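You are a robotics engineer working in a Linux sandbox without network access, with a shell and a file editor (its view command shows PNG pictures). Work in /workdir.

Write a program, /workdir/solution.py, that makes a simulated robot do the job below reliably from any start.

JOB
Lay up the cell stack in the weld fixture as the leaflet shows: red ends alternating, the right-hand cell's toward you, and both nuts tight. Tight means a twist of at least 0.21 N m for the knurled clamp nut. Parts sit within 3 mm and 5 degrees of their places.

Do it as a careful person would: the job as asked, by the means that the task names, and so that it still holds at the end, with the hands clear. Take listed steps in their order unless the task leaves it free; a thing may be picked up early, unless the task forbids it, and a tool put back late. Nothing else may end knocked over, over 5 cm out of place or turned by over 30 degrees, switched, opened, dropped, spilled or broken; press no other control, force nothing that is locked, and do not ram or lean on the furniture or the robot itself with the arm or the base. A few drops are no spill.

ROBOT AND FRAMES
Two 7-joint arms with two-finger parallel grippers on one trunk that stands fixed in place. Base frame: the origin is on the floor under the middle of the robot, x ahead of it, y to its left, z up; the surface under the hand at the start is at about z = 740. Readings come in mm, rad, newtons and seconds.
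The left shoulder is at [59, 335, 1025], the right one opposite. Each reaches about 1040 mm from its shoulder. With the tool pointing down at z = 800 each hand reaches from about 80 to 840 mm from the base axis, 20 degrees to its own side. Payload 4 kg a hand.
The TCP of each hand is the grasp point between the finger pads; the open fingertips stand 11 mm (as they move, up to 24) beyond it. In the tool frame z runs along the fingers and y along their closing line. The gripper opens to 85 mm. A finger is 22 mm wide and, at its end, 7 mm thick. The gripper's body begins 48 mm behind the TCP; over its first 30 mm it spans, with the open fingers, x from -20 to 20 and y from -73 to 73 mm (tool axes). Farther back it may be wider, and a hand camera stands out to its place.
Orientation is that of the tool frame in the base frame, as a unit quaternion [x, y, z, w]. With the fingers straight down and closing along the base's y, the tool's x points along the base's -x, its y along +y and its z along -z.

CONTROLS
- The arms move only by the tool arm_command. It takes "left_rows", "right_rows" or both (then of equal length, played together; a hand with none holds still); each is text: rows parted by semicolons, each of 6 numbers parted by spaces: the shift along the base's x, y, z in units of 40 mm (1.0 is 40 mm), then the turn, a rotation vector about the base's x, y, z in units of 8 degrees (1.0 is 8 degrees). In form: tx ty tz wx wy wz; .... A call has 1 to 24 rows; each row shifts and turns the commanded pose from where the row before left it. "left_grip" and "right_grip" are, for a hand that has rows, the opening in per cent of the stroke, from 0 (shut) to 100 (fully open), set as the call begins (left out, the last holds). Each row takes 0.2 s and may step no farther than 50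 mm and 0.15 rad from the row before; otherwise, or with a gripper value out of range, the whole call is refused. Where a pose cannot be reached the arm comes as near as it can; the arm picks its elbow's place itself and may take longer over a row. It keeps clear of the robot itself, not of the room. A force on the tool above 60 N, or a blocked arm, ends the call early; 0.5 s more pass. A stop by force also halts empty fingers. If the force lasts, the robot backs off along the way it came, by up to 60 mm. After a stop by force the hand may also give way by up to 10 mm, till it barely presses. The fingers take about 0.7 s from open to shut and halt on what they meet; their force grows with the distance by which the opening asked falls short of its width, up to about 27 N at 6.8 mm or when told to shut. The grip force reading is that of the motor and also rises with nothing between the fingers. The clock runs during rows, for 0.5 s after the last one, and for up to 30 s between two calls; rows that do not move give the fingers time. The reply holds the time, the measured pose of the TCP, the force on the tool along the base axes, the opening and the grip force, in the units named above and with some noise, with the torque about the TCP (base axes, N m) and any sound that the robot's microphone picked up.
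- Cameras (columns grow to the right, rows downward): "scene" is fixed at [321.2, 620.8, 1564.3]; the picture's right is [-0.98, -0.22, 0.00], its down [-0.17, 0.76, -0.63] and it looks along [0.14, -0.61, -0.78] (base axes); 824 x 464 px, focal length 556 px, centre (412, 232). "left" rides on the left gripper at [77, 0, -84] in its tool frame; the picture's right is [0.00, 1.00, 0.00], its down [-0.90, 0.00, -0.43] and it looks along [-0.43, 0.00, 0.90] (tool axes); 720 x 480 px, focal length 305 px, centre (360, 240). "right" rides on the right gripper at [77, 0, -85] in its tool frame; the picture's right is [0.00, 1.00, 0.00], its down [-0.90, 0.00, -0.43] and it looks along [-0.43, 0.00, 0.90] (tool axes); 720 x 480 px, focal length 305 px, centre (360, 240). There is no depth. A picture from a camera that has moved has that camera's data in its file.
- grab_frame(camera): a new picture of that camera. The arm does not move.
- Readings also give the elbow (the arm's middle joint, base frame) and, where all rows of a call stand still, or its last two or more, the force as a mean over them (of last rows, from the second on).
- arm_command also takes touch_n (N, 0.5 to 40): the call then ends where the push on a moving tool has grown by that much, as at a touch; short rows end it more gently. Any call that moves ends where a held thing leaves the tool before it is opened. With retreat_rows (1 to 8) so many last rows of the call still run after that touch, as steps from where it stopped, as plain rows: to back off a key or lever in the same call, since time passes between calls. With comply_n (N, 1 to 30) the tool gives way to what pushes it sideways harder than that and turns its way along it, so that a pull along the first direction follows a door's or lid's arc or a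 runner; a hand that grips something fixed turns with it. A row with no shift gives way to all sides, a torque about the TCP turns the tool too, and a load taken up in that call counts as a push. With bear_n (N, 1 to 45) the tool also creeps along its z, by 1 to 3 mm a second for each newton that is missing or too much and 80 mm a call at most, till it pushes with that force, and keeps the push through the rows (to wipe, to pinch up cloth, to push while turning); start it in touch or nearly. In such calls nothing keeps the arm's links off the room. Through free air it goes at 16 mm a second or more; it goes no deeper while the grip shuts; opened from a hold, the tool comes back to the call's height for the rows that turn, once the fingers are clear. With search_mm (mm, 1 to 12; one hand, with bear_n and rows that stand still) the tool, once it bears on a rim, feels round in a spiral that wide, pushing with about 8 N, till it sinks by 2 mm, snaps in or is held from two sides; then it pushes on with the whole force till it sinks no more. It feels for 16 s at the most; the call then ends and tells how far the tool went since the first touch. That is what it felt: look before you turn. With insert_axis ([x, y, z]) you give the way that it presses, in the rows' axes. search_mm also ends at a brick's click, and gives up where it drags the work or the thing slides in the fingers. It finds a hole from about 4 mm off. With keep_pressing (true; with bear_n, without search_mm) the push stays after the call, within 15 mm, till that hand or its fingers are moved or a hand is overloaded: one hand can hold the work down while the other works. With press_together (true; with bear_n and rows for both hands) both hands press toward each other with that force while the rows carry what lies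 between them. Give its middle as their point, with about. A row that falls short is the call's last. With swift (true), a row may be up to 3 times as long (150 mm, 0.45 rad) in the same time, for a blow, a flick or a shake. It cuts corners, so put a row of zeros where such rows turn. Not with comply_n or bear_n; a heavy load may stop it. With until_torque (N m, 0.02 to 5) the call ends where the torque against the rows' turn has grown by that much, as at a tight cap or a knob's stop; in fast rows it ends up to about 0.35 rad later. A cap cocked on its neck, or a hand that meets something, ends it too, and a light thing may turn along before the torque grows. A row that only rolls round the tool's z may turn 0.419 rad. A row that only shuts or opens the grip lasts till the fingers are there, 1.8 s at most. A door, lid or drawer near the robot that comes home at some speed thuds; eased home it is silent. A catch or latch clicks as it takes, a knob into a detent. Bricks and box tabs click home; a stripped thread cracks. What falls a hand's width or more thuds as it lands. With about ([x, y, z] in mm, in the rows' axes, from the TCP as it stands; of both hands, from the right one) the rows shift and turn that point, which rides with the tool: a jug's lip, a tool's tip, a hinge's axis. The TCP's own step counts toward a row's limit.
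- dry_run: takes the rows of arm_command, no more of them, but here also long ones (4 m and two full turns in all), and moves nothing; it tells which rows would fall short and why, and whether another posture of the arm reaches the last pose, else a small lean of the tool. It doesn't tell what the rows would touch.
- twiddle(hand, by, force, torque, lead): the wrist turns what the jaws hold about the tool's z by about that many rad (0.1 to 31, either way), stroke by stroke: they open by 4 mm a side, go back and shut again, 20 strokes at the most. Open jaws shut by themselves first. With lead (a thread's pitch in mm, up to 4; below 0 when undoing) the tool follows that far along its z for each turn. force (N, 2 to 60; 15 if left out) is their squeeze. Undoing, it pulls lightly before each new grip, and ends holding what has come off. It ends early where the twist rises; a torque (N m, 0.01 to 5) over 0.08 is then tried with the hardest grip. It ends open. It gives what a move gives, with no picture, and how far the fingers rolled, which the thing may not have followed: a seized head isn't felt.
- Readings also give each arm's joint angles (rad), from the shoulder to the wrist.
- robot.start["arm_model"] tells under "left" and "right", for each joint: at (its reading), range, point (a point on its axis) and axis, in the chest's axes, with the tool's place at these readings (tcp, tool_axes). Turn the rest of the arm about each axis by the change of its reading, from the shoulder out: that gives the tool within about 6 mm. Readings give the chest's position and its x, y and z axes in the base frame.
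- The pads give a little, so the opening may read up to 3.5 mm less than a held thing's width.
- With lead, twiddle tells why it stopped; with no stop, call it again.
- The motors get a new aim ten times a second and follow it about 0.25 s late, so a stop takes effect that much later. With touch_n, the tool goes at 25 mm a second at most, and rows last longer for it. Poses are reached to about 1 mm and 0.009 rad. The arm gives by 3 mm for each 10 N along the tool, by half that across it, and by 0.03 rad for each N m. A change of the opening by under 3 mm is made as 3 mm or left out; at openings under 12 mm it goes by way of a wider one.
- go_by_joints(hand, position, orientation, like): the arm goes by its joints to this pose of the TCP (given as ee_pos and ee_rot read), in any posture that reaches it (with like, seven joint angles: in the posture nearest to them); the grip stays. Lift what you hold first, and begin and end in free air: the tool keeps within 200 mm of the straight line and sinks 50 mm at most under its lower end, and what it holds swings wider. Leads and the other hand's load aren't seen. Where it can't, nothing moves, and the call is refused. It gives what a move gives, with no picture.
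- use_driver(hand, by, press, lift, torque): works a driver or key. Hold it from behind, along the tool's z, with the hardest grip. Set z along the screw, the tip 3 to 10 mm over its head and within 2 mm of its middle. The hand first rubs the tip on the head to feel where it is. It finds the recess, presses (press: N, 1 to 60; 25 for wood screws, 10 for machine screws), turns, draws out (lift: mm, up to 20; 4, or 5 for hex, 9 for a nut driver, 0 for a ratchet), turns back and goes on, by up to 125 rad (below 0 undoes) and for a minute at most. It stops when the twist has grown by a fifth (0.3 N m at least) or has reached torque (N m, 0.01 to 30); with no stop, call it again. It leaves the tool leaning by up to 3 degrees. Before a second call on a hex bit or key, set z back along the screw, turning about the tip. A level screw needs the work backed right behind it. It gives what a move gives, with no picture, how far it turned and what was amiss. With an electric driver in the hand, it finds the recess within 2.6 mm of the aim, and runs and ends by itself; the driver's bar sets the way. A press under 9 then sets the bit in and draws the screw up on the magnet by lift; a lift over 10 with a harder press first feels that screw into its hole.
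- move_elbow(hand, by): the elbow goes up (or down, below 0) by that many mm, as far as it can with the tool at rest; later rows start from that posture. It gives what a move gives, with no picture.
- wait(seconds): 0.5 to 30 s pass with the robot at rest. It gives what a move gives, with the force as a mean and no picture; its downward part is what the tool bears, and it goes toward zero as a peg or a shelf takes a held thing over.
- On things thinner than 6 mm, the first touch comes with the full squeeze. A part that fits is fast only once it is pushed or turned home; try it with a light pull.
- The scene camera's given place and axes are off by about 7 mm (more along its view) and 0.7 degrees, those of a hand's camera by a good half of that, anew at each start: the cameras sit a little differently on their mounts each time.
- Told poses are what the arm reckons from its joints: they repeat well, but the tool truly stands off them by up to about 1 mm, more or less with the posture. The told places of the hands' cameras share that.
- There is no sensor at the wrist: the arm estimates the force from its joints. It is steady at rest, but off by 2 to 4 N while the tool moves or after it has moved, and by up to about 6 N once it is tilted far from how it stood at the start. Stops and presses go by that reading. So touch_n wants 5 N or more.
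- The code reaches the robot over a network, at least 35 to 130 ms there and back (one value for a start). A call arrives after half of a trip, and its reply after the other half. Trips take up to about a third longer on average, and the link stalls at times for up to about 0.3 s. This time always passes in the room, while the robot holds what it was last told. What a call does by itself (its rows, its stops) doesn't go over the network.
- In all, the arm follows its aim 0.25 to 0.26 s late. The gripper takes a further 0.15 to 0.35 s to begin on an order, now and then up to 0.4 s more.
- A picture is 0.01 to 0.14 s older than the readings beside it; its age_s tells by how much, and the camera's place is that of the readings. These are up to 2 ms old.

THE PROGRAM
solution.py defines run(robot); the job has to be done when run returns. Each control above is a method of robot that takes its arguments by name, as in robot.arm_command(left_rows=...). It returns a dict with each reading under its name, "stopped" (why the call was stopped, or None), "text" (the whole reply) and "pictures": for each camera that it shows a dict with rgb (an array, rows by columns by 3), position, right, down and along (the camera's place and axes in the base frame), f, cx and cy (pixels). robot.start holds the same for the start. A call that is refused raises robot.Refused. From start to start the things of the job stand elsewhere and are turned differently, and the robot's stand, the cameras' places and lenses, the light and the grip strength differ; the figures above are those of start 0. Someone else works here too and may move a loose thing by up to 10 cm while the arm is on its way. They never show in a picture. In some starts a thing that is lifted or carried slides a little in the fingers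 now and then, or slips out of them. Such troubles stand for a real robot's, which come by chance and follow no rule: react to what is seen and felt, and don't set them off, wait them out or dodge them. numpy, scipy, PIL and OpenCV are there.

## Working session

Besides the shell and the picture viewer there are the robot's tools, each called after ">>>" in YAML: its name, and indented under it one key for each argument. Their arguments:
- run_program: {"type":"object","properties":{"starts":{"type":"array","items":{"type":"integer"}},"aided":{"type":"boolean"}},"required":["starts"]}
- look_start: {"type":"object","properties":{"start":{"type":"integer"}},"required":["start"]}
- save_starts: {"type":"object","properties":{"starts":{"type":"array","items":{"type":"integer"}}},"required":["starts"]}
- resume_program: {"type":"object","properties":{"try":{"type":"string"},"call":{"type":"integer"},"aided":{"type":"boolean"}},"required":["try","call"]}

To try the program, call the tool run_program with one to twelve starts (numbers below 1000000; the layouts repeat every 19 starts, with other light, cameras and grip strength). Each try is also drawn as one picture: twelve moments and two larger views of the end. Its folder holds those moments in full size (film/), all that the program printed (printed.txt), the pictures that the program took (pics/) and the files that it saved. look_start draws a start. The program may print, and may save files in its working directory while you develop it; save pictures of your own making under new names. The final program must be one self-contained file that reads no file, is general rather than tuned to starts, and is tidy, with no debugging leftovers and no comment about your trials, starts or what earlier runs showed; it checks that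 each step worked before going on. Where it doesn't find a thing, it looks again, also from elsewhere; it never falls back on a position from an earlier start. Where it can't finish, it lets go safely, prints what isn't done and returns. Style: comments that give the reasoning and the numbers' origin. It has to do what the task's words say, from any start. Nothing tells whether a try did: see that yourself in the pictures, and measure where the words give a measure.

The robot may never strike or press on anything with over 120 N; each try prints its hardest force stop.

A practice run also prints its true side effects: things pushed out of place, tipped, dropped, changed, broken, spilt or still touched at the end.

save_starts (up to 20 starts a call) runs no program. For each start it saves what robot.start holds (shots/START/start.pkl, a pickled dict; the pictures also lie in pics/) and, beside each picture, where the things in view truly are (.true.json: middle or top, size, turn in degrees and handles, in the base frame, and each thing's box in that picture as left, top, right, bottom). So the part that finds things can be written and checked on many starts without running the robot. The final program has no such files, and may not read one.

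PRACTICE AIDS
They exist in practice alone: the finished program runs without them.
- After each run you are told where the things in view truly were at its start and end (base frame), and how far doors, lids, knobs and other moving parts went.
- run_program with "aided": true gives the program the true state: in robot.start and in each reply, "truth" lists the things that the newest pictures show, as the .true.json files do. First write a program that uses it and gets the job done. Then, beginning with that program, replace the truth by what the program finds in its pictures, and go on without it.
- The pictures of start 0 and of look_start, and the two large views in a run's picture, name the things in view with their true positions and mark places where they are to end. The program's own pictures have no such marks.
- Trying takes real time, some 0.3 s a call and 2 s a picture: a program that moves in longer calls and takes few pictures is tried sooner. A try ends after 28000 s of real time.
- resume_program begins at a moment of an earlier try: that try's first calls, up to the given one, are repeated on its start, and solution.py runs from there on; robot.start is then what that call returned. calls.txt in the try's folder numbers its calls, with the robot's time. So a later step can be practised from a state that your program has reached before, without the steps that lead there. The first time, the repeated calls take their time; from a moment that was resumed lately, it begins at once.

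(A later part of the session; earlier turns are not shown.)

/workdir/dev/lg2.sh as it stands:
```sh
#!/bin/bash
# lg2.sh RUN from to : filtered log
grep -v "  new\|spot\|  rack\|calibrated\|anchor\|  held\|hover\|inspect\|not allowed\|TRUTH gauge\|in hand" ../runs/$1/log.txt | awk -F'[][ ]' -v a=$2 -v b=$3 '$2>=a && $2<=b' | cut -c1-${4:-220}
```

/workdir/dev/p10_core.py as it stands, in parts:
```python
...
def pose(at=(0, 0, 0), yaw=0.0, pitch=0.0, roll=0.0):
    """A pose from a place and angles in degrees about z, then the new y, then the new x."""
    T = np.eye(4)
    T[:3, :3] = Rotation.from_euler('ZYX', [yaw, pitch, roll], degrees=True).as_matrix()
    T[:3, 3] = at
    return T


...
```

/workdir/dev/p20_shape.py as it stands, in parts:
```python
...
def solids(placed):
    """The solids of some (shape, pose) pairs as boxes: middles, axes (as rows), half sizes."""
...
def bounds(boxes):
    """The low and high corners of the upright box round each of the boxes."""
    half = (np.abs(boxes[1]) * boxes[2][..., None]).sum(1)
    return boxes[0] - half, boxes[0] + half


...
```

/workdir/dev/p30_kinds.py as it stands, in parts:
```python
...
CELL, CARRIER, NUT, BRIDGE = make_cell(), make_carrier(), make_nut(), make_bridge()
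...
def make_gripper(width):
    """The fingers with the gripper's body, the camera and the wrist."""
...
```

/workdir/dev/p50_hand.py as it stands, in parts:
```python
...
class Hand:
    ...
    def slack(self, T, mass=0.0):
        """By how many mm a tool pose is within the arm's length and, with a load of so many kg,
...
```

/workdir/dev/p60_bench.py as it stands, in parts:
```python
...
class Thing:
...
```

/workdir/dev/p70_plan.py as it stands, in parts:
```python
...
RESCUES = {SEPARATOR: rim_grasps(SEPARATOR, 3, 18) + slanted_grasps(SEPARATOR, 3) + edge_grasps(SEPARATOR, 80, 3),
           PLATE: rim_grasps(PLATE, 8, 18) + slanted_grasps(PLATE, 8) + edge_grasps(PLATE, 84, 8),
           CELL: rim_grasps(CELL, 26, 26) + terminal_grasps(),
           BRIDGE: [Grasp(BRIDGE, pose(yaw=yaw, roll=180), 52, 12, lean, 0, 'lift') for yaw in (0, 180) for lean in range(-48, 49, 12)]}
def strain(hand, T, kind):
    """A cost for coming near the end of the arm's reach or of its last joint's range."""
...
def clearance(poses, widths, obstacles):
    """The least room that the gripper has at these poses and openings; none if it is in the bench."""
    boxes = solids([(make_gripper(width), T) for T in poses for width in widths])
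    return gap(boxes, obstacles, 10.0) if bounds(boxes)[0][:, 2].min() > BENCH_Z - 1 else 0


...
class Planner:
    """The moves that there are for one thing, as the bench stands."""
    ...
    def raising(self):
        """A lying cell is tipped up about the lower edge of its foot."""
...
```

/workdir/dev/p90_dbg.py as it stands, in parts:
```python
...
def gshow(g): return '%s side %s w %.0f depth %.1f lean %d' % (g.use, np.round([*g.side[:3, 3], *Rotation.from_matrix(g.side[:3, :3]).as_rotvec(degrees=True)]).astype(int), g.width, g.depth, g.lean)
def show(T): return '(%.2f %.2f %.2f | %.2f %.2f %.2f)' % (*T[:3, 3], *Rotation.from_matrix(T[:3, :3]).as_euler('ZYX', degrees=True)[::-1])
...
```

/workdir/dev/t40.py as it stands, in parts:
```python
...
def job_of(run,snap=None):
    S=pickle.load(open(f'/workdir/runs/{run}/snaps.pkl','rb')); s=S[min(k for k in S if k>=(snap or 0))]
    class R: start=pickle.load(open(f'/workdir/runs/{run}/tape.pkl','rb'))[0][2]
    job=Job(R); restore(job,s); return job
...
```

```bash
cd /workdir/dev; cat p70*.py
```

```text
# ---------------------------------------------------------------- the leaflet's steps

class Place:
    """Where a thing belongs. entry: how far it slides down its guides; thread: how far it is
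    screwed down after that."""

    def __init__(self, name, kind, at, entry, yaw=0, thread=0.0):
        self.name, self.kind, self.pose, self.entry, self.thread = name, kind, pose(at, yaw), entry, thread
        self.move = None        # the move that has filled it

    def seats(self, T):
        """All the poses in which the thing sits right, with the fixture at T."""
        return [T @ self.pose @ pose(yaw=turn) for turn in range(0, 360, self.kind.period or 90)]


CARRIER_Z, TERMINAL_Z, NUT_Z = FLOOR + 91, FLOOR + 94.8, FLOOR + 99.5


def make_steps():
    """The leaflet's steps 2 to 6. The robot stands on the fixture's -x side, so the right-hand
    cell is the one at -y, and its red end is toward the robot at a turn of 180 degrees."""
    sides = (('left', 1), ('right', -1))
    sheets = [Place('middle separator', SEPARATOR, (0, 0, FLOOR), COMB_TOP - FLOOR)]
    sheets += [Place(side + ' separator', SEPARATOR, (0, a * PITCH, FLOOR), COMB_TOP - FLOOR) for side, a in sides]
    sheets += [Place(side + ' plate', PLATE, (0, a * PLATE_Y, FLOOR), COMB_TOP - FLOOR) for side, a in sides]
    # The cells that have to be turned round go first, while the separators can still give way.
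    cells = [Place('cell %d from the right' % (n + 1), CELL, (0, (n - 1.5) * PITCH, FLOOR), PLATE.height, 180 * (1 - n % 2))
             for n in (2, 0, 1, 3)]
    carrier = [Place('carrier', CARRIER, (0, 0, CARRIER_Z), STUD_TOP - CARRIER_Z)]
    nuts = [Place(side + ' nut', NUT, (0, a * STUD_Y, NUT_Z), 3, thread=STUD_TOP - 3 - NUT_Z) for side, a in sides]
    bars = [Place('far %s bridge' % side, BRIDGE, (TERMINAL_X, a * PITCH, TERMINAL_Z), 5) for side, a in sides]
    bars += [Place('near bridge', BRIDGE, (-TERMINAL_X, 0, TERMINAL_Z), 5),
             Place('black lug', BLACK_LUG, (-TERMINAL_X, 1.5 * PITCH, TERMINAL_Z), 5),
             Place('red lug', RED_LUG, (-TERMINAL_X, -1.5 * PITCH, TERMINAL_Z), 5)]
    return sheets, cells, carrier, nuts, bars


# ---------------------------------------------------------------- ways to hold a thing

PICK_PLAY, PUT_PLAY = 14.0, 8.0


def opening(width, play):
    """Openings under 12 mm are reached by way of a wider one, so none is used."""
    return min(max(14.0, width + play), OPEN)


class Grasp:
    """A way to hold a thing. side is a pose on its surface, with z pointing out of it: the fingers
    close along its y and reach `depth` mm past it. lean tips the wrist toward the camera's side.
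    use: 'place' if the thing can go into its place so, 'lift' if it can only be taken elsewhere
    or handed over, 'raise' if it can only be tipped upright."""

    def __init__(self, kind, side, width, depth, lean, cost, use, sink=0.0):
        self.kind, self.side, self.width, self.depth, self.lean = kind, side, width, depth, lean
        self.cost, self.use = cost, use
        self.sink = sink            # how much deeper the fingers feel for what is behind a thin edge
        self.frame = side @ pose((0, 0, -depth / 2))
        # The fingers are 22 mm wide, so with a lean it is their corner that reaches the depth.
        sine, cosine = abs(math.sin(math.radians(lean))), math.cos(math.radians(lean))
        beyond = max(0, depth / 2 - 11 * sine) / max(cosine, 1e-6)
        aside = math.copysign(max(0, 11 - depth / max(2 * sine, 1e-6)), lean)
        self.pose = self.frame @ pose(pitch=-lean) @ DOWN @ pose((-aside, 0, beyond - fingertip(width)))
        self.out = self.pose[:3, :3].T @ side[:3, 2]        # away from the thing, in the tool frame
        self.way = [pose(self.out * (depth + 8)), np.eye(4)]
        self.pick, self.span = self.pose, width             # the same while the thing still lies

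    def squared(self, hold):
        """The pads square a thing up, so of the tool's pose on it only the place and the pitch
        in their plane are left open."""
        T = inv(self.frame) @ hold
        return self.frame @ pose((T[0, 3], 0, T[2, 3]), pitch=math.degrees(math.atan2(-T[0, 2], -T[2, 2]))) @ DOWN

    def slanted(self, roll):
        """The same for a sheet that leans too far for the fingers to get in line with it. They
        straddle its rim at an angle, and it swings into line between them as it is lifted."""
        cosine, across = math.cos(math.radians(roll)), self.depth * math.tan(math.radians(roll))
        grasp = copy.copy(self)
        grasp.pick = self.side @ pose(roll=roll) @ pose(-across / 2 * Y) @ inv(self.side) @ self.pose
        grasp.span, grasp.cost = abs(across) + self.width / cosine, self.cost + 1 + (roll / 30) ** 2
        return grasp

    def hooked(self, sign):
        """The same for a thing that only just fits between the fingers: tilted by 10 degrees, one
        finger comes down beside it and pushes it along, while the other is lowered behind it."""
        tip = np.array([0, sign * OPEN / 2, fingertip(OPEN)])
        tilted = pose(tip, roll=10 * sign) @ pose(-tip)
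        grasp = copy.copy(self)
        grasp.way = [shifted(tilted, self.out * (self.depth + 8) + 4 * sign * Y), shifted(tilted, 4 * sign * Y),
                     shifted(tilted, -sign * Y), pose(-4 * sign * Y)]
        return grasp


def top_grasps(kind, sides, depths, best_lean, x=0.0, leans=range(-48, 49, 6)):
    """From above. sides: the turn of the fingers, and the thing's width there. A bridge's block
    is held well enough across its corners to be taken out of a tight spot, and so is a cell near one end."""
    return [Grasp(kind, pose((x, 0, kind.height), yaw), width, depth, lean,
                  abs(lean - best_lean) / 12 + (lean / 25) ** 4 + depths.index(depth) + abs(x) / 20 + 3 * askew,
                  'lift' if askew or abs(x) * kind.mass > 25 else 'place')
            for yaw, width in sides for askew in [kind is BRIDGE and yaw % 90 > 0] for depth in depths for lean in leans]


def rim_grasps(kind, width, depth, leans=range(-45, 46, 15)):
    """By its faces, anywhere round the rim of a sheet or a cell."""
    half = kind.boxes[0][1][0]
    grasps = [grasp for x in (-60, -32, 32, 60) for grasp in top_grasps(kind, ((0, width), (180, width)), (depth,), 0, x, leans)]
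    sides = [(pose((x, 0, 0), roll=180), x) for x in (-60, -32, 0, 32, 60)]
    sides += [(pose((a * half, 0, kind.height / 2 + z), pitch=90 * a), half) for a in (-1, 1) for z in (-24, 0, 24)]
    return grasps + [Grasp(kind, side @ pose(yaw=yaw), width, depth, lean, abs(x) / 20 + (lean / 40) ** 2, 'lift')
                     for side, x in sides for yaw in (0, 180) for lean in leans]


def slanted_grasps(kind, width):
    return [grasp.slanted(a * roll) for grasp in rim_grasps(kind, width, 14, (-15, 0, 15)) for a in (-1, 1) for roll in (20, 35, 50)]


def edge_grasps(kind, width, thickness):
    """Across a sheet that lies on its face, with the fingertips 1.5 mm short of what it lies on,
    or, where it lies hollow, past it."""
    grasps = []
    for a, x, yaw, lean in itertools.product((-1, 1), range(-48, 49, 16), (0, 180), range(-30, 31, 10)):
        side = pose((x, a * thickness / 2, kind.height / 2), roll=-90 * a) @ pose(yaw=yaw)
        cost = 2 + abs(x) / 25
        grasps.append(Grasp(kind, side, width, thickness - 1.5, lean, cost + abs(lean) / 4, 'lift', 6 * (thickness < 5)))
        grasps += [Grasp(kind, side, width, thickness + abs(lean) / 3, lean, cost + abs(lean) / 20, 'lift')] * (lean != 0)
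        # Where one edge is propped up, the tool stays more upright, so as not to dig in at the other.
        for roll in (-24, -14, 14, 24) * (abs(lean) < 25):
            sine, cosine = math.sin(math.radians(abs(roll))), math.cos(math.radians(roll))
            high = width * sine + thickness * cosine
            grasps.append(Grasp(kind, side @ pose(-thickness / 2 * Z, roll=roll) @ pose(high / 2 * Z),
                                width * cosine + thickness * sine, high - 1.5, lean, cost + 2 + abs(lean) / 10, 'lift', 3))
    return [one for grasp in grasps for one in ([grasp] if grasp.width < OPEN - 4 else map(grasp.hooked, (-1, 1)))]


def terminal_grasps():
    """A lying cell is too wide for the hand, but a terminal stands out by 3 mm, which is enough to
    raise it by. The more the tool leans, the more of the pads' side edges bears on it."""
    return [Grasp(CELL, pose((a * TERMINAL_X, 0, 94.2), yaw) @ pose((math.copysign(7, lean), 0, 0)), 20, 2.2, lean,
                  (90 - abs(lean)) / 15, 'raise', 2.5)
            for a in (-1, 1) for yaw in (90, 270) for lean in (-88, -75, -60, -45, 45, 60, 75, 88)]


ROUND = range(0, 360, 30)
GRASPS = {SEPARATOR: top_grasps(SEPARATOR, ((0, 3), (180, 3)), (22,), 18),
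          PLATE: top_grasps(PLATE, ((0, 8), (180, 8)), (19.5, 11.5), 18),
          CELL: top_grasps(CELL, ((0, 26), (180, 26)), (14,), 12),
          CARRIER: top_grasps(CARRIER, ((90, 22), (270, 22)), (14,), 0),
          NUT: top_grasps(NUT, [(yaw, 30) for yaw in ROUND], (11.5,), 0),
          BRIDGE: top_grasps(BRIDGE, [(yaw, norm(np.abs(pose(yaw=yaw)[:2, 1]) @ (24, 16))) for yaw in ROUND], (12.5,), 0),
          RED_LUG: top_grasps(RED_LUG, [(yaw, 15.5) for yaw in ROUND], (14.7,), 0),
          BLACK_LUG: top_grasps(BLACK_LUG, [(yaw, 15.5) for yaw in ROUND], (14.7,), 0)}
# Further ones for things that have fallen.
RESCUES = {SEPARATOR: rim_grasps(SEPARATOR, 3, 18) + slanted_grasps(SEPARATOR, 3) + edge_grasps(SEPARATOR, 80, 3),
           PLATE: rim_grasps(PLATE, 8, 18) + slanted_grasps(PLATE, 8) + edge_grasps(PLATE, 84, 8),
           CELL: rim_grasps(CELL, 26, 26) + terminal_grasps(),
           BRIDGE: [Grasp(BRIDGE, pose(yaw=yaw, roll=180), 52, 12, lean, 0, 'lift') for yaw in (0, 180) for lean in range(-48, 49, 12)]}


def strain(hand, T, kind):
    """A cost for coming near the end of the arm's reach or of its last joint's range."""
    slack = hand.slack(T, kind.mass)
    left = hand.turn_left(T) if slack >= 0 else -90
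    if left < -10:
        return math.inf
    return max(0, 2 - slack / 20) + max(0, 2 - left / 8) + hand.turn(T) / 600


def clearance(poses, widths, obstacles):
    """The least room that the gripper has at these poses and openings; none if it is in the bench."""
    boxes = solids([(make_gripper(width), T) for T in poses for width in widths])
    return gap(boxes, obstacles, 10.0) if bounds(boxes)[0][:, 2].min() > BENCH_Z - 1 else 0


def crowding(room):
    return math.inf if room < 1.0 else max(0, 8 - room) / 3


def pick_pose(hand, grasp, T):
    """A far thing may be taken a little askew; the fingers square it up as they shut."""
    return hand.in_reach(T @ grasp.pick, carry(T, grasp.frame[:3, 3]), grasp.kind.mass, 8)


def pick_costs(hands, bench, thing, obstacles):
    """What it costs to take up a thing, for each hand and grasp that can."""
    kind, T, costs = thing.kind, thing.pose, {}
    for hand, grasp in itertools.product(hands, GRASPS[kind] + RESCUES.get(kind, []) * thing.fallen):
        tool = T @ grasp.pick
        if tool[2, 2] > (0.1 if grasp.pick is grasp.pose else -0.7) or hand.slack(tool, kind.mass) < -45:
            continue
        tool = pick_pose(hand, grasp, T)
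        cost = grasp.cost + strain(hand, tool, kind) + norm(turn_of(inv(tool) @ T @ grasp.pick))
        cost += 3 * bench.snags_at(tool)
        widths = grasp.width, opening(grasp.span, PICK_PLAY)
        room = clearance([tool], widths, obstacles) if cost < math.inf else 0
        if thing.fallen and room >= 1:
            way = [tool @ step for step in grasp.way]
            above = [shifted(way[0], z * Z) for z in range(0, 140, 20)]
            room = min(room, clearance(way + above, widths[1:], obstacles), 4 * clearance(above, widths[1:], solids([(kind, T)])))
            cost += 4 * (1 + tool[2, 2]) ** 2
        if room >= 1:
            costs[hand, grasp] = cost + crowding(room)
    return costs


def put_costs(holds, T, entry, obstacles, short=0.0):
    """The same for setting a thing down at T, or letting it go so many mm short of that."""
    costs = {}
    for hand, grasp in holds:
        tool = T @ grasp.pose
        cost = strain(hand, shifted(tool, (entry + 15) * Z), grasp.kind) if tool[2, 2] < -0.4 else math.inf
        if cost < math.inf:
            cost += crowding(clearance([shifted(tool, short * Z)], (grasp.width, opening(grasp.width, PUT_PLAY)), obstacles))
        if cost < math.inf:
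            costs[hand, grasp] = cost
    return costs


def place_costs(holds, place, fixture, obstacles):
    """For each hand and grasp: (the cost of filling a place, the thing's pose there)."""
    # A nut is spun down about the tool's axis, and the wrist needs room to turn.
    holds = [(hand, grasp) for hand, grasp in holds if grasp.use == 'place' and not (place.kind is NUT and grasp.lean)]
    ways = {}
    for T in place.seats(shifted(fixture, place.thread * Z)):
        for (hand, grasp), cost in put_costs(holds, T, place.entry, obstacles, 20 * (place.kind is CELL)).items():
            if place.kind is NUT:
                cost += (170 - hand.turn_left(T @ grasp.pose)) / 40
            ways.setdefault((hand, grasp), []).append((cost, T))
    return ways


# ---------------------------------------------------------------- ways to move a thing

class Move:
    """A hand takes a thing from its origin to a goal: its place, a free spot, or, with relay,
    the other hand, which then takes it to its place."""

    def __init__(self, cost, hand, grasp, thing, goal, place=None, relay=False):
        self.cost, self.hand, self.grasp, self.thing = cost, hand, grasp, thing
        self.goal, self.place, self.relay, self.rescue = goal, place, relay, thing.fallen
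        self.origin = thing.pose        # where it is put down if the move can't be finished


AWKWARD = 7.0       # an easy move costs 0 to 3


class Planner:
    """The moves that there are for one thing, as the bench stands."""

    def __init__(self, hands, bench, thing):
        self.hands, self.bench, self.thing, self.kind = hands, bench, thing, thing.kind
        self.fixture = bench.of(FIXTURE)[0].pose
        self.obstacles = solids(bench.others(thing))
        self.picks = pick_costs(hands, bench, thing, self.obstacles) if thing.loose else {}
        self.lifts = {hold: cost for hold, cost in self.picks.items() if hold[1].use != 'raise'}

    def is_free(self, place):
        """Whether no other thing has fallen into a place or across the way to it."""
        way = solids([(self.kind, shifted(place.seats(self.fixture)[0], z * Z)) for z in (0, place.entry)])
        return all(gap(way, solids([(thing.kind, thing.pose)])) > 0
                   for thing in self.bench.things if thing.fallen and thing is not self.thing)

    def direct(self, place):
        """To its place in one go, with no more turning on the way than is needed."""
        return [Move(self.picks[hand, grasp] + cost + abs(turn) / 150, hand, grasp, self.thing, T, place)
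                for (hand, grasp), ways in place_costs(self.picks, place, self.fixture, self.obstacles).items() if self.is_free(place)
                for cost, T in ways for turn in [hand.numbers(T @ grasp.pose)[5] - hand.numbers(self.thing.pose @ grasp.pick)[5]]]

    def indirect(self, place):
        return self.staging(place) + (self.rolling() + self.raising() + self.relays(place) if self.thing.fallen else [])

    def free_spots(self, rest):
        """Poses on bare mat with room round them, those nearest to the fixture's front first."""
        low, high = bounds(solids([(self.kind, rest)]))
        low, high = low.min(0) - 12, high.max(0) + 12
        foot = np.array(list(itertools.product(np.arange(low[0], high[0] + 4, 5), np.arange(low[1], high[1] + 4, 5), [0])))
        places = carry(self.fixture, list(itertools.product(range(-300, 61, 20), range(-400, 501, 20), [0])))
        places = places[np.argsort(np.linalg.norm(places - carry(self.fixture, (-190, 0, 0)), axis=1))]
        yaws = range(0, 360 if tilt_of(self.thing.pose) > 8 else self.kind.period or 90, 90)
        bare = np.array([self.bench.is_bare(places[:, None] + carry(pose(yaw=yaw), foot)).all(1) for yaw in yaws])
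        for i, j in zip(*np.nonzero(bare.T)):
            T = pose(places[i], yaws[j]) @ rest
            if gap(solids([(self.kind, T)]), self.obstacles) > 20:
                yield T

    def staging(self, place):
        """Upright onto a free spot, from which it can go to its place. Sheets don't stand by themselves."""
        finals = place_costs(list(itertools.product(self.hands, GRASPS[self.kind])), place, self.fixture, self.obstacles)
        moves, spots = [], 0
        for T in itertools.islice(self.free_spots(np.eye(4)), 200 * bool(self.lifts and finals and self.kind not in SHEETS)):
            puts = put_costs(self.lifts, T, 0, self.obstacles)
            again = pick_costs(self.hands, self.bench, Thing(self.kind, T), self.obstacles) if puts else {}
            rest = min((again[hold] + cost for hold in again for cost, _ in finals.get(hold, ())), default=None)
            if rest is not None:
                moves += [Move(self.picks[hold] + cost + rest, *hold, self.thing, T) for hold, cost in puts.items()]
                spots += 1
                if spots == 12:
                    break
        return moves

    def rolling(self):
        """A bridge that lies on its back is first laid on its side."""
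        rests = [pose((0, 0, 12), pitch=a * 90) for a in (-1, 1)] * (self.kind is BRIDGE and tilt_of(self.thing.pose) > 110)
        return [Move(self.picks[hold] + cost, *hold, self.thing, T) for rest in rests
                for T in itertools.islice(self.free_spots(rest), 12) for hold, cost in put_costs(self.lifts, T, 0, self.obstacles).items()]

    def raising(self):
        """A lying cell is tipped up about the lower edge of its foot."""
        moves = []
        for (hand, grasp), cost in self.picks.items():
            arc = rising(self.thing.pose) if grasp.use == 'raise' else ()
            if arc and gap(solids([(CELL, T) for T in arc[3:]]), self.obstacles) > -2:
                tools = [T @ grasp.pose for T in arc] + [arc[-1] @ grasp.pose @ pose((0, 0, -40))]
                cost += max(strain(hand, T, CELL) for T in tools) + crowding(clearance(tools, (34,), self.obstacles))
                if cost < math.inf:
                    moves.append(Move(cost + 3, hand, grasp, self.thing, arc[-1]))
        return moves

    def takings(self, taker, place):
        """The second halves of a hand-over, best first."""
        grasps = [grasp for grasp in GRASPS[self.kind] + RESCUES[self.kind]
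                  if grasp.pick is grasp.pose and grasp.lean in (-30, -15, 0, 12, 15, 24, 30)]
        moves = [Move(cost + grasp.cost, taker, grasp, self.thing, T, place) for (_, grasp), ways
                 in place_costs([(taker, grasp) for grasp in grasps], place, self.fixture, self.obstacles).items()
                 for cost, T in [min(ways, key=lambda way: way[0])]]
        return sorted(moves, key=lambda move: move.cost)

    def meetings(self, giver, hold, width, takings):
        """(cost, the thing's pose, taking) for handing it over above the fixture. Both tools lean
        alike, each with its wrist on its own side."""
        found, grip = [], solids([(make_gripper(w), hold @ pose((0, 0, -z))) for w, z in ((width, 0), (OPEN, 0), (OPEN, 40))])
        for taking in takings:
            grasp = taking.grasp
            room = gap(solids([(make_gripper(grasp.width + 20), grasp.pose @ pose((0, 0, -z))) for z in (0, 30)]), grip, 15)
            a, b = hold[:3, 2], grasp.pose[:3, 2]
            if room < 4 or a @ b > 0.7:
                continue
            left, up = unit(b - a) * giver.sign, -unit(a + b + 1e-3 * np.cross(a, X))
            up = unit(up - left * (up @ left))
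            level = np.eye(4)
            level[:3, :3] = np.cross(left, up), left, up
            for yaw, pitch in itertools.product((0, -25, 25), (0, -20, -40)):
                T = pose((self.fixture[0, 3] - 30, 0, CLEAR_Z + 90), yaw, pitch) @ level @ pose(-self.kind.height / 2 * Z)
                cost = strain(giver, T @ hold, self.kind) + strain(taking.hand, T @ grasp.pose, self.kind)
                if cost < math.inf:
                    found.append((cost + taking.cost + (15 - room) / 5 + (abs(yaw) + abs(pitch + 20)) / 40, T, taking))
        return sorted(found, key=lambda one: one[0])

    def relays(self, place):
        """To the other hand, which can take it as it has to be held for its place."""
        moves = []
        for giver, taker in (self.hands, self.hands[::-1]) if self.kind in (*SHEETS, CELL) and self.is_free(place) else ():
            grasps = sorted((grasp for hand, grasp in self.lifts if hand is giver), key=lambda grasp: self.picks[giver, grasp])
            takings = self.takings(taker, place) if grasps else []
            for grasp in grasps[:12]:
                moves += [Move(self.picks[giver, grasp] + cost + 2, giver, grasp, self.thing, T, place, relay=True)
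                          for cost, T, _ in self.meetings(giver, grasp.pose, grasp.width, takings)[:1]]
        return moves

    def refuge(self, hand, grasp, otherwise):
        """Where it can be put down from a grasp: in a free slot of its rack, or on the mat any way up."""
        slots = [thing.pose @ pose((0, y, RACK_FLOOR), yaw) for thing in self.bench.things if thing.kind in RACKS
                 for y, _, kind in thing.kind.slots if kind is self.kind for yaw in (0, 180)]
        rests = [pose(roll=roll) for roll in (0, 90, -90)[self.kind in SHEETS:]]
        rests = [shifted(T, -bounds(solids([(self.kind, T)]))[0][:, 2].min() * Z) for T in rests]
        for T in itertools.chain(slots, *[itertools.islice(self.free_spots(rest), 24) for rest in rests]):
            if gap(solids([(self.kind, T)]), self.obstacles) > -1 and put_costs([(hand, grasp)], T, 30, self.obstacles):
                return T
        return otherwise

    def pushers(self, frame, far):
        """(cost, hand, opening, first and last tool pose, downward force) for pushing it so far along
        a frame's x. The fingers' narrow sides push, as low as they can; for a wide thing they are apart."""
        bulk = solids([(self.kind, self.thing.pose)])
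        low, high = bounds(moved(bulk, inv(frame)))
        width, behind = 45 * (high[:, 1].max() - low[:, 1].min() > 70), low[:, 0].min() - 18
        for hand, turn, lean in itertools.product(self.hands, (0, 180), (0, 20, -20)):
            for z, back in itertools.product(np.arange(max(BENCH_Z + 2 + abs(lean) / 5 - frame[2, 3], -26), 1, 6), (0, 20)):
                tools = [frame @ pose((x, 0, z), turn, lean) @ DOWN @ pose(-fingertip(width) * Z)
                         for x in np.linspace(behind - back, behind + far + 7, 3 + far // 20)]
                above = [shifted(tools[0], up * Z) for up in range(0, 140, 20)]
                cost = abs(lean) / 20 + 3 * self.bench.snags_at(tools[0]) + max(strain(hand, tools[n], NUT) for n in (0, -1))
                if cost < math.inf and min(clearance(above, (width,), bulk), clearance(tools + above, (width,), self.obstacles)) > 2:
                    yield cost, hand, width, tools[0], tools[-1], 0
                    break

    def draggers(self, frame, far):
        """The same for sliding a thing along under the shut fingertips. It has to lie face up, and
        not slope down that way, or they would slide off. If it sinks on the way, they follow."""
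        bulk, face = solids([(self.kind, self.thing.pose)]), self.thing.pose[:3, 1] * np.sign(self.thing.pose[2, 1])
        if self.kind not in (*SHEETS, CELL) or face[2] < 0.65 or face @ frame[:3, 0] > 0.15:
            return
        flat = bounds(bulk)[0][:, 2].min() + 2 * self.kind.boxes[0][1][1] + 2 - frame[2, 3]
        for hand, turn, lean in itertools.product(self.hands, range(0, 360, 90), (0, 20, -20)):
            tools = [frame @ pose((x, 0, z), turn, lean) @ DOWN @ pose(-fingertip(0) * Z)
                     for x, z in ((0, 30), (0, 90), (0, 15), (far / 2, flat + 15), (far, flat + 4), (far, 30))]
            cost = 3 + abs(lean) / 10 + 3 * self.bench.snags_at(tools[0]) + max(strain(hand, tools[n], NUT) for n in (0, -1))
            if cost < math.inf and min(clearance(tools[:1], (0,), bulk), clearance(tools, (0,), self.obstacles)) > 2:
                yield cost, hand, 0, tools[0], tools[-1], 12 + 10 * self.kind.mass

    def pushes(self):
        """Pushes toward the open mat and to where the fingers have room, best first. What lies
        high up is pushed only till it juts out."""
        middle, bulk = self.thing.middle, solids([(self.kind, self.thing.pose)])
        foot, touch = bounds(bulk)[0][:, 2].min(), min(gap(bulk, self.obstacles), 0) - 2.5
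        rest = shifted(self.thing.pose, -np.r_[middle[:2], foot])
        spots = np.array([carry(T, (0, 0, self.kind.height / 2)) for T in self.free_spots(rest)]).reshape(-1, 3)
        found = []
        for yaw in [*range(0, 360, 45), *yaw_of(self.thing.pose) + np.arange(0, 360, 90)]:
            frame, blocked = pose(middle, yaw), False
            for far in range(40, 41 if foot > BENCH_Z + 30 else 201, 40):
                blocked = min(gap(moved(bulk, pose(frame[:3, 0] * (far - n) + 1.5 * Z)), self.obstacles) for n in (0, 25)) < touch
                if blocked and far > 40:
                    break
                left = np.linalg.norm((spots - carry(frame, (far, 0, 0)))[:, :2], axis=1).min(initial=400)
                ways, after = [*self.pushers(frame, far), *self.draggers(frame, far)], 20
                if ways and not blocked:
                    there = Thing(self.kind, shifted(self.thing.pose, frame[:3, 0] * far))
                    after = min([after, *pick_costs(self.hands, self.bench, there, self.obstacles).values()])
                found += [(cost + left / 30 + after / 3 + far * (1 + 3 * max(frame[0, 0], 0)) / 200 + 3 * blocked, *push)
                          for cost, *push in ways]
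                if blocked:
                    break
        return sorted(found, key=lambda one: one[0])

    def way_out(self, grasp):
        """A first step, straight up or toward the hand, after which the thing can rise freely."""
        T = self.thing.pose
        steps = [50 * unit(Z + share * (T @ grasp.side)[:3, 2]) for share in (0, 0.5, 2)]
        return max(steps, key=lambda step: min(-1, gap(solids([(self.kind, shifted(T, by)) for by in (
            step / 4, step / 2, step, step + 30 * Z, step + 60 * Z)]), self.obstacles)))


def rising(T):
    """The poses of a lying cell as it is tipped upright, or none if its foot's edge isn't level."""
    edge = min(carry(T, [(0, y, 0) for y in (-13, 13)]), key=lambda point: point[2])
    if abs(T[2, 0]) > 0.1 or not 30 < tilt_of(T) < 100:
        return []
    turn = unit(np.cross(T[:3, 2], Z)) * tilt_of(T)
    return [nudge([*edge, *turn * share]) @ shifted(T, -edge) for share in np.linspace(0, 1, 16)]


def hemmed_in(hands, bench, fixture, places):
    """The low things that will be much harder to get at once the stack stands beside them."""
    stack = [(place.kind, place.seats(fixture)[0]) for place in places if place.kind in (PLATE, CELL, CARRIER)]
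    for thing in [thing for kind in (NUT, *BUSBARS) for thing in bench.loose(kind)]:
        now = bench.others(thing)
        later = stack + [(kind, T) for kind, T in now if kind not in (*SHEETS, CELL, CARRIER)]
        costs = [min(pick_costs(hands, bench, thing, solids(some)).values(), default=99) for some in (now, later)]
        log("  hemmed?", thing.kind.name, costs) if costs[1] > 4 else 0  # dbg
        if costs[1] > costs[0] + 2.5:
            yield thing
```

```bash
cd /workdir/dev; ls ../runs/030_start42 | head -20; ls -la ../runs/030_start42/log.txt; grep -c . ../runs/030_start42/log.txt; grep -n INJECT ../runs/030_start42/log.txt | head -3; ./lg2.sh 030_start42 300 310
```

```text
calls.txt
film
film.png
fits.pkl
log.txt
notes.pkl
pics
printed.txt
snaps.pkl
solution.py
tape.pkl
-rw-r--r-- 1 agent agent 34054 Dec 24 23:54 ../runs/030_start42/log.txt
339
[307 546s]   set down (0.57 0.76 -1.10 | 0.05 0.21 0.23) [ 0.9 -1.1 -4.1]
```

```bash
cd /workdir/dev; ./lg2.sh 030_start42 180 560 200 | grep -v "seated\|fed\|gripped" | head -34; echo;  grep -n "INJECT\|TROUBLE" ../runs/030_start44/log.txt | head -6
```

```text
[181 313s]   side 0.55
[181 313s]   witness (2.05 0.01 2.65 | 0.08 9.58 -0.02) TRUTH (array([-2.24, -0.39,  2.07]), 9, -90.0)
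[181 313s]   TRUTH witness off [1.87 0.39 2.41] tilt 9 mine 9.4
[199 336s] cell 3 from the right   left cost 3.1 place side [  0   0  91   0   0 180] w 26 depth 14.0 lean 18 (651.33 382.09 738.59 | 0.66 -0.26 -48.92) -> (649.59 -98.66 754.00 | 0.00 0.00 -179.93)
[209 350s]    !! arm_command stopped in row 7 (left hand): the held thing left the tool; the commanded pose is now the measured one ['heard: thud']
[209 350s] TROUBLE the cell slipped out of the fingers
[218 368s]   sighting cell [648.96 381.66 740.  ] 0.3 (622.83 299.12 776.00 | -106.08 -0.52 -48.45) TRUTH (array([-5.07, -3.3 ,  2.16]), 74, -138.0)
[219 368s] STAGE cell   left cost 1.2 place side [ 0  0 91  0  0  0] w 26 depth 14.0 lean 12 (684.61 185.70 744.72 | -0.06 -0.30 0.00) -> (429.77 -234.11 740.00 | 0.00 0.00 -90.00)
[235 428s]   set down (-0.09 -0.27 -0.62 | 0.01 -0.10 0.12) [-0.1  0.  -5.7]
[241 440s] cell 3 from the right   right cost 2.1 place side [ 0  0 91  0  0  0] w 26 depth 14.0 lean 0 (429.77 -234.11 740.00 | 0.00 0.00 -90.00) -> (649.59 -98.66 754.00 | 0.00 0.00 -179.93)
[263 469s]   CAUGHT
[271 488s]   side 0.55
[271 488s]   witness (-1.07 0.56 0.12 | 0.33 0.88 0.00) TRUTH (array([-1.98,  0.48,  1.29]), 1, 90.0)
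[271 488s]   TRUTH witness off [ 1.96 -0.47  1.32] tilt 1 mine 1.0
[291 514s] STAGE cell   left cost 1.2 place side [ 0  0 91  0  0  0] w 26 depth 14.0 lean 12 (684.38 127.53 744.79 | -0.09 -0.24 -0.00) -> (429.77 -234.11 740.00 | 0.00 0.00 -90.00)
[307 546s]   set down (0.57 0.76 -1.10 | 0.05 0.21 0.23) [ 0.9 -1.1 -4.1]
[313 558s] cell 1 from the right   right cost 2.1 place side [ 0  0 91  0  0  0] w 26 depth 14.0 lean 0 (429.77 -234.11 740.00 | 0.00 0.00 -90.00) -> (649.67 -159.32 754.00 | 0.00 0.00 -179.93)
[335 587s]   CAUGHT
[343 607s]   side 0.58
[343 607s]   witness (-0.84 0.21 0.30 | 0.30 0.48 -0.02) TRUTH (array([-2.32, -0.03,  1.61]), 0, 90.0)
[343 607s]   TRUTH witness off [2.31 0.03 1.63] tilt 0 mine 0.4
[358 625s] cell 2 from the right   right cost 2.9 place side [ 0  0 91  0  0  0] w 26 depth 14.0 lean 18 (684.81 70.11 745.12 | 0.36 -0.39 0.02) -> (649.63 -128.99 754.00 | 0.00 0.00 0.07)
[390 680s] SHOVE cell left 9.7 45 0 [722.46 261.2  769.79   0.     0.   135.  ] [632.65 351.   769.79   0.     0.   135.  ]
[395 696s]   shoved None [632.65 351.   769.79   0.     0.   135.  ] [ 2.6 -0.8 -1.4]
[397 700s] TROUBLE the cell could not be taken as it lay
[405 717s]   sighting cell [567.94 416.73 740.  ] 0.26 (609.86 444.78 751.72 | 89.92 -0.06 -44.79) TRUTH (array([-1.4 , -1.06,  1.21]), 90, 111.0)
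[414 768s]   sighting cell [577.81 412.48 740.  ] 0.24 (609.91 444.61 751.61 | 89.91 -0.19 -44.94) TRUTH (array([-1.36, -0.98,  1.31]), 90, 111.0)
[447 875s]   sighting cell [626. 388. 740.] 0.25 (610.22 444.96 753.20 | 91.13 0.12 -44.74) TRUTH (array([-1.79, -1.23,  0.74]), 90, 111.0)
[456 919s]   sighting cell [578.19 412.65 740.  ] 0.24 (610.00 444.64 751.63 | 89.86 -0.15 -44.91) TRUTH (array([-1.47, -1.  ,  1.26]), 90, 111.0)
[466 970s]   sighting cell [530. 460. 740.] 0.29 (610.09 444.57 751.54 | 89.82 -0.64 -45.00) TRUTH (array([-1.5 , -0.98,  1.31]), 90, 111.0)
[467 970s] SHOVE cell left 0.9 45 0 [649.9  452.09 763.79   0.    -0.    28.87] [573.72 410.08 763.79   0.    -0.    28.87]
[473 1022s]   shoved None [573.72 410.08 763.79   0.    -0.    28.87] [ 4.4  0.8 -0.3]
[475 1026s] TROUBLE the cell could not be taken as it lay
[484 1047s]   sighting cell [502.89 371.93 740.  ] 0.29 (564.77 409.08 751.87 | 90.19 -0.08 -61.12) TRUTH (array([-2.18, -1.14,  1.29]), 90, 105.0)

41:[74 151s] TROUBLE the separator is no longer where it was
60:[116 209s] TROUBLE the separator slipped out of the fingers
108:[245 392s] INJECT drop cell 5 7
110:[248 397s] TROUBLE the cell slipped out of the fingers
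212:[406 636s] TROUBLE the cell 2 from the right does not sit right
213:[406 636s] TROUBLE the cell could not be taken as it lay
```

```bash
cd /workdir/dev; cat > t59.py <<'EOF'
from t40 import *
job=job_of('030_start42',467)
for t in job.bench.things: print(t.kind.name,show(t.pose),t.loose)
for T in (pose((610.09,444.57,751.54),-45)@pose(pitch=-.64)@pose(roll=89.82),pose((564.77,409.08,751.87),-61.12)@pose(roll=90.19),pose((564.77,409.08,753.0),-61.12)@pose(roll=90.19)):
    th=Thing(CELL,T); job.bench.things.append(th)
    p=Planner(job.hands,job.bench,th); print(len(p.picks),[(h.side,gshow(g),round(c,1)) for (h,g),c in p.picks.items()][:4],len(p.raising()))
    for g in RESCUES[CELL]:
        if g.use=='raise':
            tool=T@g.pick
            if tool[2,2]<0.1: print(gshow(g),'slack %.0f'%job.hands[1].slack(tool,CELL.mass),'strain %.1f'%strain(job.hands[1],tool,CELL),'low %.1f'%bounds(solids([(make_gripper(w),tool) for w in (20,34)]))[0][:,2].min(),'room',clearance([tool],(20,34),p.obstacles))
    job.bench.things.remove(th)
EOF
python3 t59.py | cut -c1-220 | head -70
```

```text
weld fixture (649.61 -113.82 740.00 | 0.00 0.00 0.07) False
cell (650.41 -159.72 752.96 | 0.15 0.22 -179.87) False
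cell (649.29 -99.56 753.48 | 0.38 0.45 -179.84) False
cell (650.40 -129.94 752.16 | -0.59 -0.41 0.15) False
busbar carrier (504.88 -408.66 738.85 | -0.13 -0.20 5.19) True
separator (649.78 -144.61 752.87 | 0.01 0.08 -0.18) False
separator (649.61 -113.67 752.49 | 0.10 -0.16 -0.04) False
separator (648.87 -83.49 752.73 | 0.11 0.04 -0.14) False
pressure plate (650.02 -177.76 752.22 | -0.10 0.03 -0.12) False
pressure plate (649.37 -50.91 751.97 | 0.10 -0.38 -0.04) False
bridge busbar (526.91 55.28 738.78 | -0.01 -0.06 97.14) True
bridge busbar (549.86 160.92 738.84 | -0.12 -0.14 125.44) True
bridge busbar (456.96 165.41 738.67 | 0.13 -0.03 32.03) True
clamp nut (485.28 -201.92 738.99 | 0.01 -0.06 -0.00) True
clamp nut (474.23 -122.17 738.95 | -0.03 0.02 -0.00) True
red pole lug (443.04 -47.03 739.03 | -0.01 -0.04 147.25) True
black pole lug (506.52 -22.74 739.22 | 0.04 0.26 141.60) True
sheet rack (695.01 -374.61 740.00 | 0.00 -0.00 0.06) False
cell rack (684.45 156.39 740.00 | 0.00 -0.00 0.06) False
leaflet (809.58 -87.62 740.00 | 0.00 0.00 -0.50) False
6 [('left', 'raise side [-55  -7  94   0   0  90] w 20 depth 2.2 lean -88', np.float64(0.2)), ('left', 'raise side [-55  -7  94   0   0 -90] w 20 depth 2.2 lean 88', np.float64(0.5)), ('left', 'raise side [55 -7 94  0  0
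raise side [-55  -7  94   0   0  90] w 20 depth 2.2 lean -88 slack 282 strain 0.1 low 743.4 room 10.0
raise side [-55  -7  94   0   0  90] w 20 depth 2.2 lean -75 slack 341 strain 0.1 low 738.7 room 0
raise side [-55  -7  94   0   0  90] w 20 depth 2.2 lean -60 slack 385 strain 0.3 low 733.7 room 0
raise side [-55  -7  94   0   0  90] w 20 depth 2.2 lean -45 slack 414 strain 0.3 low 729.6 room 0
raise side [-55  -7  94   0   0 -90] w 20 depth 2.2 lean 45 slack 414 strain 0.7 low 729.6 room 0
raise side [-55  -7  94   0   0 -90] w 20 depth 2.2 lean 60 slack 385 strain inf low 733.7 room 0
raise side [-55  -7  94   0   0 -90] w 20 depth 2.2 lean 75 slack 341 strain 0.4 low 738.7 room 0
raise side [-55  -7  94   0   0 -90] w 20 depth 2.2 lean 88 slack 282 strain 0.4 low 743.4 room 10.0
raise side [55 -7 94  0  0 90] w 20 depth 2.2 lean -88 slack 210 strain 0.1 low 744.6 room 10.0
raise side [55 -7 94  0  0 90] w 20 depth 2.2 lean -75 slack 253 strain 0.1 low 739.9 room 10.0
raise side [55 -7 94  0  0 90] w 20 depth 2.2 lean -60 slack 286 strain 0.2 low 734.9 room 0
raise side [55 -7 94  0  0 90] w 20 depth 2.2 lean -45 slack 308 strain 0.3 low 730.8 room 0
raise side [ 55  -7  94   0   0 -90] w 20 depth 2.2 lean 45 slack 308 strain inf low 730.8 room 0
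raise side [ 55  -7  94   0   0 -90] w 20 depth 2.2 lean 60 slack 286 strain 0.5 low 734.9 room 0
raise side [ 55  -7  94   0   0 -90] w 20 depth 2.2 lean 75 slack 253 strain 0.4 low 739.9 room 10.0
raise side [ 55  -7  94   0   0 -90] w 20 depth 2.2 lean 88 slack 210 strain 0.4 low 744.6 room 10.0
8 [('left', 'raise side [-55  -7  94   0   0  90] w 20 depth 2.2 lean -88', np.float64(0.2)), ('left', 'raise side [-55  -7  94   0   0  90] w 20 depth 2.2 lean -75', np.float64(1.2)), ('left', 'raise side [-55  -7  94  
raise side [-55  -7  94   0   0  90] w 20 depth 2.2 lean -88 slack 333 strain 0.0 low 743.8 room 10.0
raise side [-55  -7  94   0   0  90] w 20 depth 2.2 lean -75 slack 403 strain 0.2 low 739.1 room 10.0
raise side [-55  -7  94   0   0  90] w 20 depth 2.2 lean -60 slack 466 strain 0.3 low 734.1 room 0
raise side [-55  -7  94   0   0  90] w 20 depth 2.2 lean -45 slack 508 strain 0.3 low 730.1 room 0
raise side [-55  -7  94   0   0 -90] w 20 depth 2.2 lean 45 slack 508 strain 0.0 low 730.1 room 0
raise side [-55  -7  94   0   0 -90] w 20 depth 2.2 lean 60 slack 466 strain 1.3 low 734.1 room 0
raise side [-55  -7  94   0   0 -90] w 20 depth 2.2 lean 75 slack 403 strain 0.5 low 739.1 room 10.0
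raise side [-55  -7  94   0   0 -90] w 20 depth 2.2 lean 88 slack 333 strain 0.3 low 743.8 room 10.0
raise side [55 -7 94  0  0 90] w 20 depth 2.2 lean -88 slack 285 strain 0.1 low 743.8 room 10.0
raise side [55 -7 94  0  0 90] w 20 depth 2.2 lean -75 slack 346 strain 0.1 low 739.1 room 10.0
raise side [55 -7 94  0  0 90] w 20 depth 2.2 lean -60 slack 393 strain 0.3 low 734.1 room 0
raise side [55 -7 94  0  0 90] w 20 depth 2.2 lean -45 slack 425 strain 0.3 low 730.1 room 0
raise side [ 55  -7  94   0   0 -90] w 20 depth 2.2 lean 45 slack 425 strain 0.5 low 730.1 room 0
raise side [ 55  -7  94   0   0 -90] w 20 depth 2.2 lean 60 slack 393 strain inf low 734.1 room 0
raise side [ 55  -7  94   0   0 -90] w 20 depth 2.2 lean 75 slack 346 strain 0.4 low 739.1 room 10.0
raise side [ 55  -7  94   0   0 -90] w 20 depth 2.2 lean 88 slack 285 strain 0.4 low 743.8 room 10.0
8 [('left', 'raise side [-55  -7  94   0   0  90] w 20 depth 2.2 lean -88', np.float64(0.2)), ('left', 'raise side [-55  -7  94   0   0  90] w 20 depth 2.2 lean -75', np.float64(1.2)), ('left', 'raise side [-55  -7  94  
raise side [-55  -7  94   0   0  90] w 20 depth 2.2 lean -88 slack 333 strain 0.0 low 744.9 room 10.0
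raise side [-55  -7  94   0   0  90] w 20 depth 2.2 lean -75 slack 403 strain 0.2 low 740.2 room 10.0
raise side [-55  -7  94   0   0  90] w 20 depth 2.2 lean -60 slack 466 strain 0.3 low 735.3 room 0
raise side [-55  -7  94   0   0  90] w 20 depth 2.2 lean -45 slack 508 strain 0.3 low 731.2 room 0
raise side [-55  -7  94   0   0 -90] w 20 depth 2.2 lean 45 slack 508 strain 0.0 low 731.2 room 0
raise side [-55  -7  94   0   0 -90] w 20 depth 2.2 lean 60 slack 466 strain 1.3 low 735.3 room 0
raise side [-55  -7  94   0   0 -90] w 20 depth 2.2 lean 75 slack 403 strain 0.5 low 740.2 room 10.0
raise side [-55  -7  94   0   0 -90] w 20 depth 2.2 lean 88 slack 333 strain 0.3 low 744.9 room 10.0
raise side [55 -7 94  0  0 90] w 20 depth 2.2 lean -88 slack 285 strain 0.1 low 744.9 room 10.0
raise side [55 -7 94  0  0 90] w 20 depth 2.2 lean -75 slack 346 strain 0.1 low 740.2 room 10.0
raise side [55 -7 94  0  0 90] w 20 depth 2.2 lean -60 slack 393 strain 0.3 low 735.3 room 0
raise side [55 -7 94  0  0 90] w 20 depth 2.2 lean -45 slack 425 strain 0.3 low 731.2 room 0
raise side [ 55  -7  94   0   0 -90] w 20 depth 2.2 lean 45 slack 425 strain 0.5 low 731.2 room 0
raise side [ 55  -7  94   0   0 -90] w 20 depth 2.2 lean 60 slack 393 strain inf low 735.3 room 0
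raise side [ 55  -7  94   0   0 -90] w 20 depth 2.2 lean 75 slack 346 strain 0.4 low 740.2 room 10.0
```

```bash
cd /workdir/dev; ./lg2.sh 030_start44 355 430 220 | head -24; echo ----43; n=$(grep "INJECT drop clamp" ../runs/030_start43/log.txt | cut -d' ' -f1 | tr -d '['); ./lg2.sh 030_start43 $n $((n+120)) 210 | head -24; echo ----46; n=$(grep "INJECT drop clamp" ../runs/030_start46/log.txt | cut -d' ' -f1 | tr -d '['); ./lg2.sh 030_start46 $n $((n+50)) 210 | head -12
```

```text
[359 568s]   gripped 26.3 32.6 [0.5 1.  0.9] (0.52 -0.72 -0.08 | -0.18 -0.37 0.13)
[373 586s]   fed False short 13 (-0.94 0.75 12.24 | -0.08 0.15 -0.10) [-0.7  0.5 -6.5]
[380 594s]   seated [0.64 0.6 ] 0.63 (0.18 0.71 -0.80 | 0.02 0.16 0.24) [0.62 0.62 0.62 0.4  0.23 0.2  0.28 0.18]
[384 598s]   seated [0.65 0.53] 0.59 (0.52 0.50 -1.07 | -0.01 -0.32 0.29) [0.59 0.59 0.59 0.34 0.2  0.2  0.2  0.17]
[388 603s]   seated [0.62 0.65] 0.64 (1.29 3.41 -0.65 | 2.06 0.23 0.23) [0.64 0.64 0.62 0.39 0.23 0.25 0.31 0.31]
[397 619s]   seated [0.62 0.64] 0.63 (1.36 2.61 0.10 | 1.59 0.26 0.20) [0.63 0.63 0.63 0.53 0.29 0.26 0.27 0.31]
[406 636s]   seated [0.5  0.62] 0.56 (1.30 2.75 0.91 | 1.85 0.65 0.20) [0.51 0.56 0.56 0.55 0.24 0.3  0.32 0.31]
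[406 636s] TROUBLE the cell 2 from the right does not sit right
[406 636s] TROUBLE the cell could not be taken as it lay
[416 668s]   sighting cell [ 598.86 -126.92  740.  ] 0.44 (598.37 -127.12 752.51 | 0.96 -0.08 -0.11) TRUTH (array([-0.3 , -2.08,  1.  ]), 0, -90.0)
[416 668s] TROUBLE the cell could not be taken as it lay
[425 720s]   sighting cell [ 598.3  -127.88  740.  ] 0.43 (598.37 -127.23 752.81 | 0.97 -0.13 -0.09) TRUTH (array([-0.25, -1.96,  0.7 ]), 0, -90.0)
[425 720s] TROUBLE the cell could not be taken as it lay
----43
[415 655s] INJECT drop clamp nut 0 3
[416 656s]    !! arm_command None ['heard: thud']
[417 658s] TROUBLE the clamp nut slipped out of the fingers
[428 677s] left nut   left cost 1.4 place side [ 0  0 16  0  0 30] w 30 depth 11.5 lean 0 (397.19 -255.46 739.30 | 0.04 -0.05 -0.00) -> (546.53 -68.58 865.00 | 0.00 0.00 90.06)
[436 691s]   gripped 29.9 23.7 [-0.4  2.6  1.4] (0.26 -0.51 -0.54 | 0.03 0.07 -0.27)
[446 704s]   fed False short 0 (-0.12 0.31 -1.95 | 0.05 -0.25 0.17) [-0.3  1.2  0.7]
[447 768s]   twiddle 0.3 15.184 None [545.45 -69.02 885.32   0.27  -0.31 -29.66]
[449 830s]   twiddle 0.3 12.741 None [546.05 -69.22 880.22   0.46  -0.41 -39.88]
[451 899s]    !! twiddle the twist at the wrist rose to the torque asked for []
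[451 899s]   twiddle 0.3 11.449 the twist at the wrist rose to the torque asked for [545.95 -68.42 880.82  -0.35   0.32  66.59]
[453 974s]   twiddle 0.3 6.912 None [544.95 -68.52 884.42  -0.14   0.57 185.96]
[455 986s]    !! twiddle the twist at the wrist rose to the torque asked for []
[455 986s]   twiddle 0.3 0.017 the twist at the wrist rose to the torque asked for [546.15 -68.42 884.52  -0.23  -0.   180.  ]
[457 1004s]    !! twiddle the twist at the wrist rose to the torque asked for []
[457 1004s]   twiddle 0.3 1.03 the twist at the wrist rose to the torque asked for [546.55 -68.52 883.12   0.34   0.23 180.  ]
[459 1014s]   twiddle 0.45 1.501 None [545.95 -68.92 884.32  -0.16  -0.17  93.89]
[466 1021s]   seated [0.71 0.74] 0.72 (0.50 0.71 -0.54 | -0.03 -0.03 0.00) [0.72 0.72 0.72 0.72]
[466 1021s] TROUBLE the clamp nut could not be taken as it lay
[475 1044s] TROUBLE the clamp nut could not be taken as it lay
[484 1071s] TROUBLE the clamp nut could not be taken as it lay
[493 1098s] TROUBLE the clamp nut could not be taken as it lay
[502 1124s] TROUBLE the clamp nut could not be taken as it lay
[511 1149s] TROUBLE the clamp nut could not be taken as it lay
[520 1177s] TROUBLE the clamp nut could not be taken as it lay
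----46
[507 921s] INJECT drop clamp nut 7 12
[510 926s] TROUBLE the clamp nut slipped out of the fingers
[519 943s] left nut   left cost 1.6 place side [  0   0  16   0   0 120] w 30 depth 11.5 lean 0 (477.06 47.96 739.95 | -0.02 -0.05 0.00) -> (648.04 31.62 865.00 | 0.00 0.00 0.05)
[527 959s]   gripped 29.9 42.0 [ 0.5  0.2 -0.2] (-0.53 0.27 0.33 | 0.15 0.14 -0.25)
[537 970s]   fed False short 0 (-0.04 -0.51 -2.69 | -0.10 0.00 0.08) [ 3.5 -3.2  1.3]
[538 1032s]   twiddle 0.3 14.835 None [647.66  31.22 885.79   0.15   0.33 -10.55]
[540 1106s]   twiddle 0.3 15.882 None [648.06  31.22 881.89   0.39   0.86 -20.04]
[542 1161s]    !! twiddle the twist at the wrist rose to the torque asked for []
[542 1161s]   twiddle 0.3 8.29 the twist at the wrist rose to the torque asked for [648.06  31.52 882.09  -0.47  -0.5   94.3 ]
[544 1174s]    !! twiddle the twist at the wrist rose to the torque asked for []
[544 1174s]   twiddle 0.3 0.0 the twist at the wrist rose to the torque asked for [648.16  31.22 884.09  -0.16  -0.    92.59]
[546 1188s]    !! twiddle the twist at the wrist rose to the torque asked for []
```

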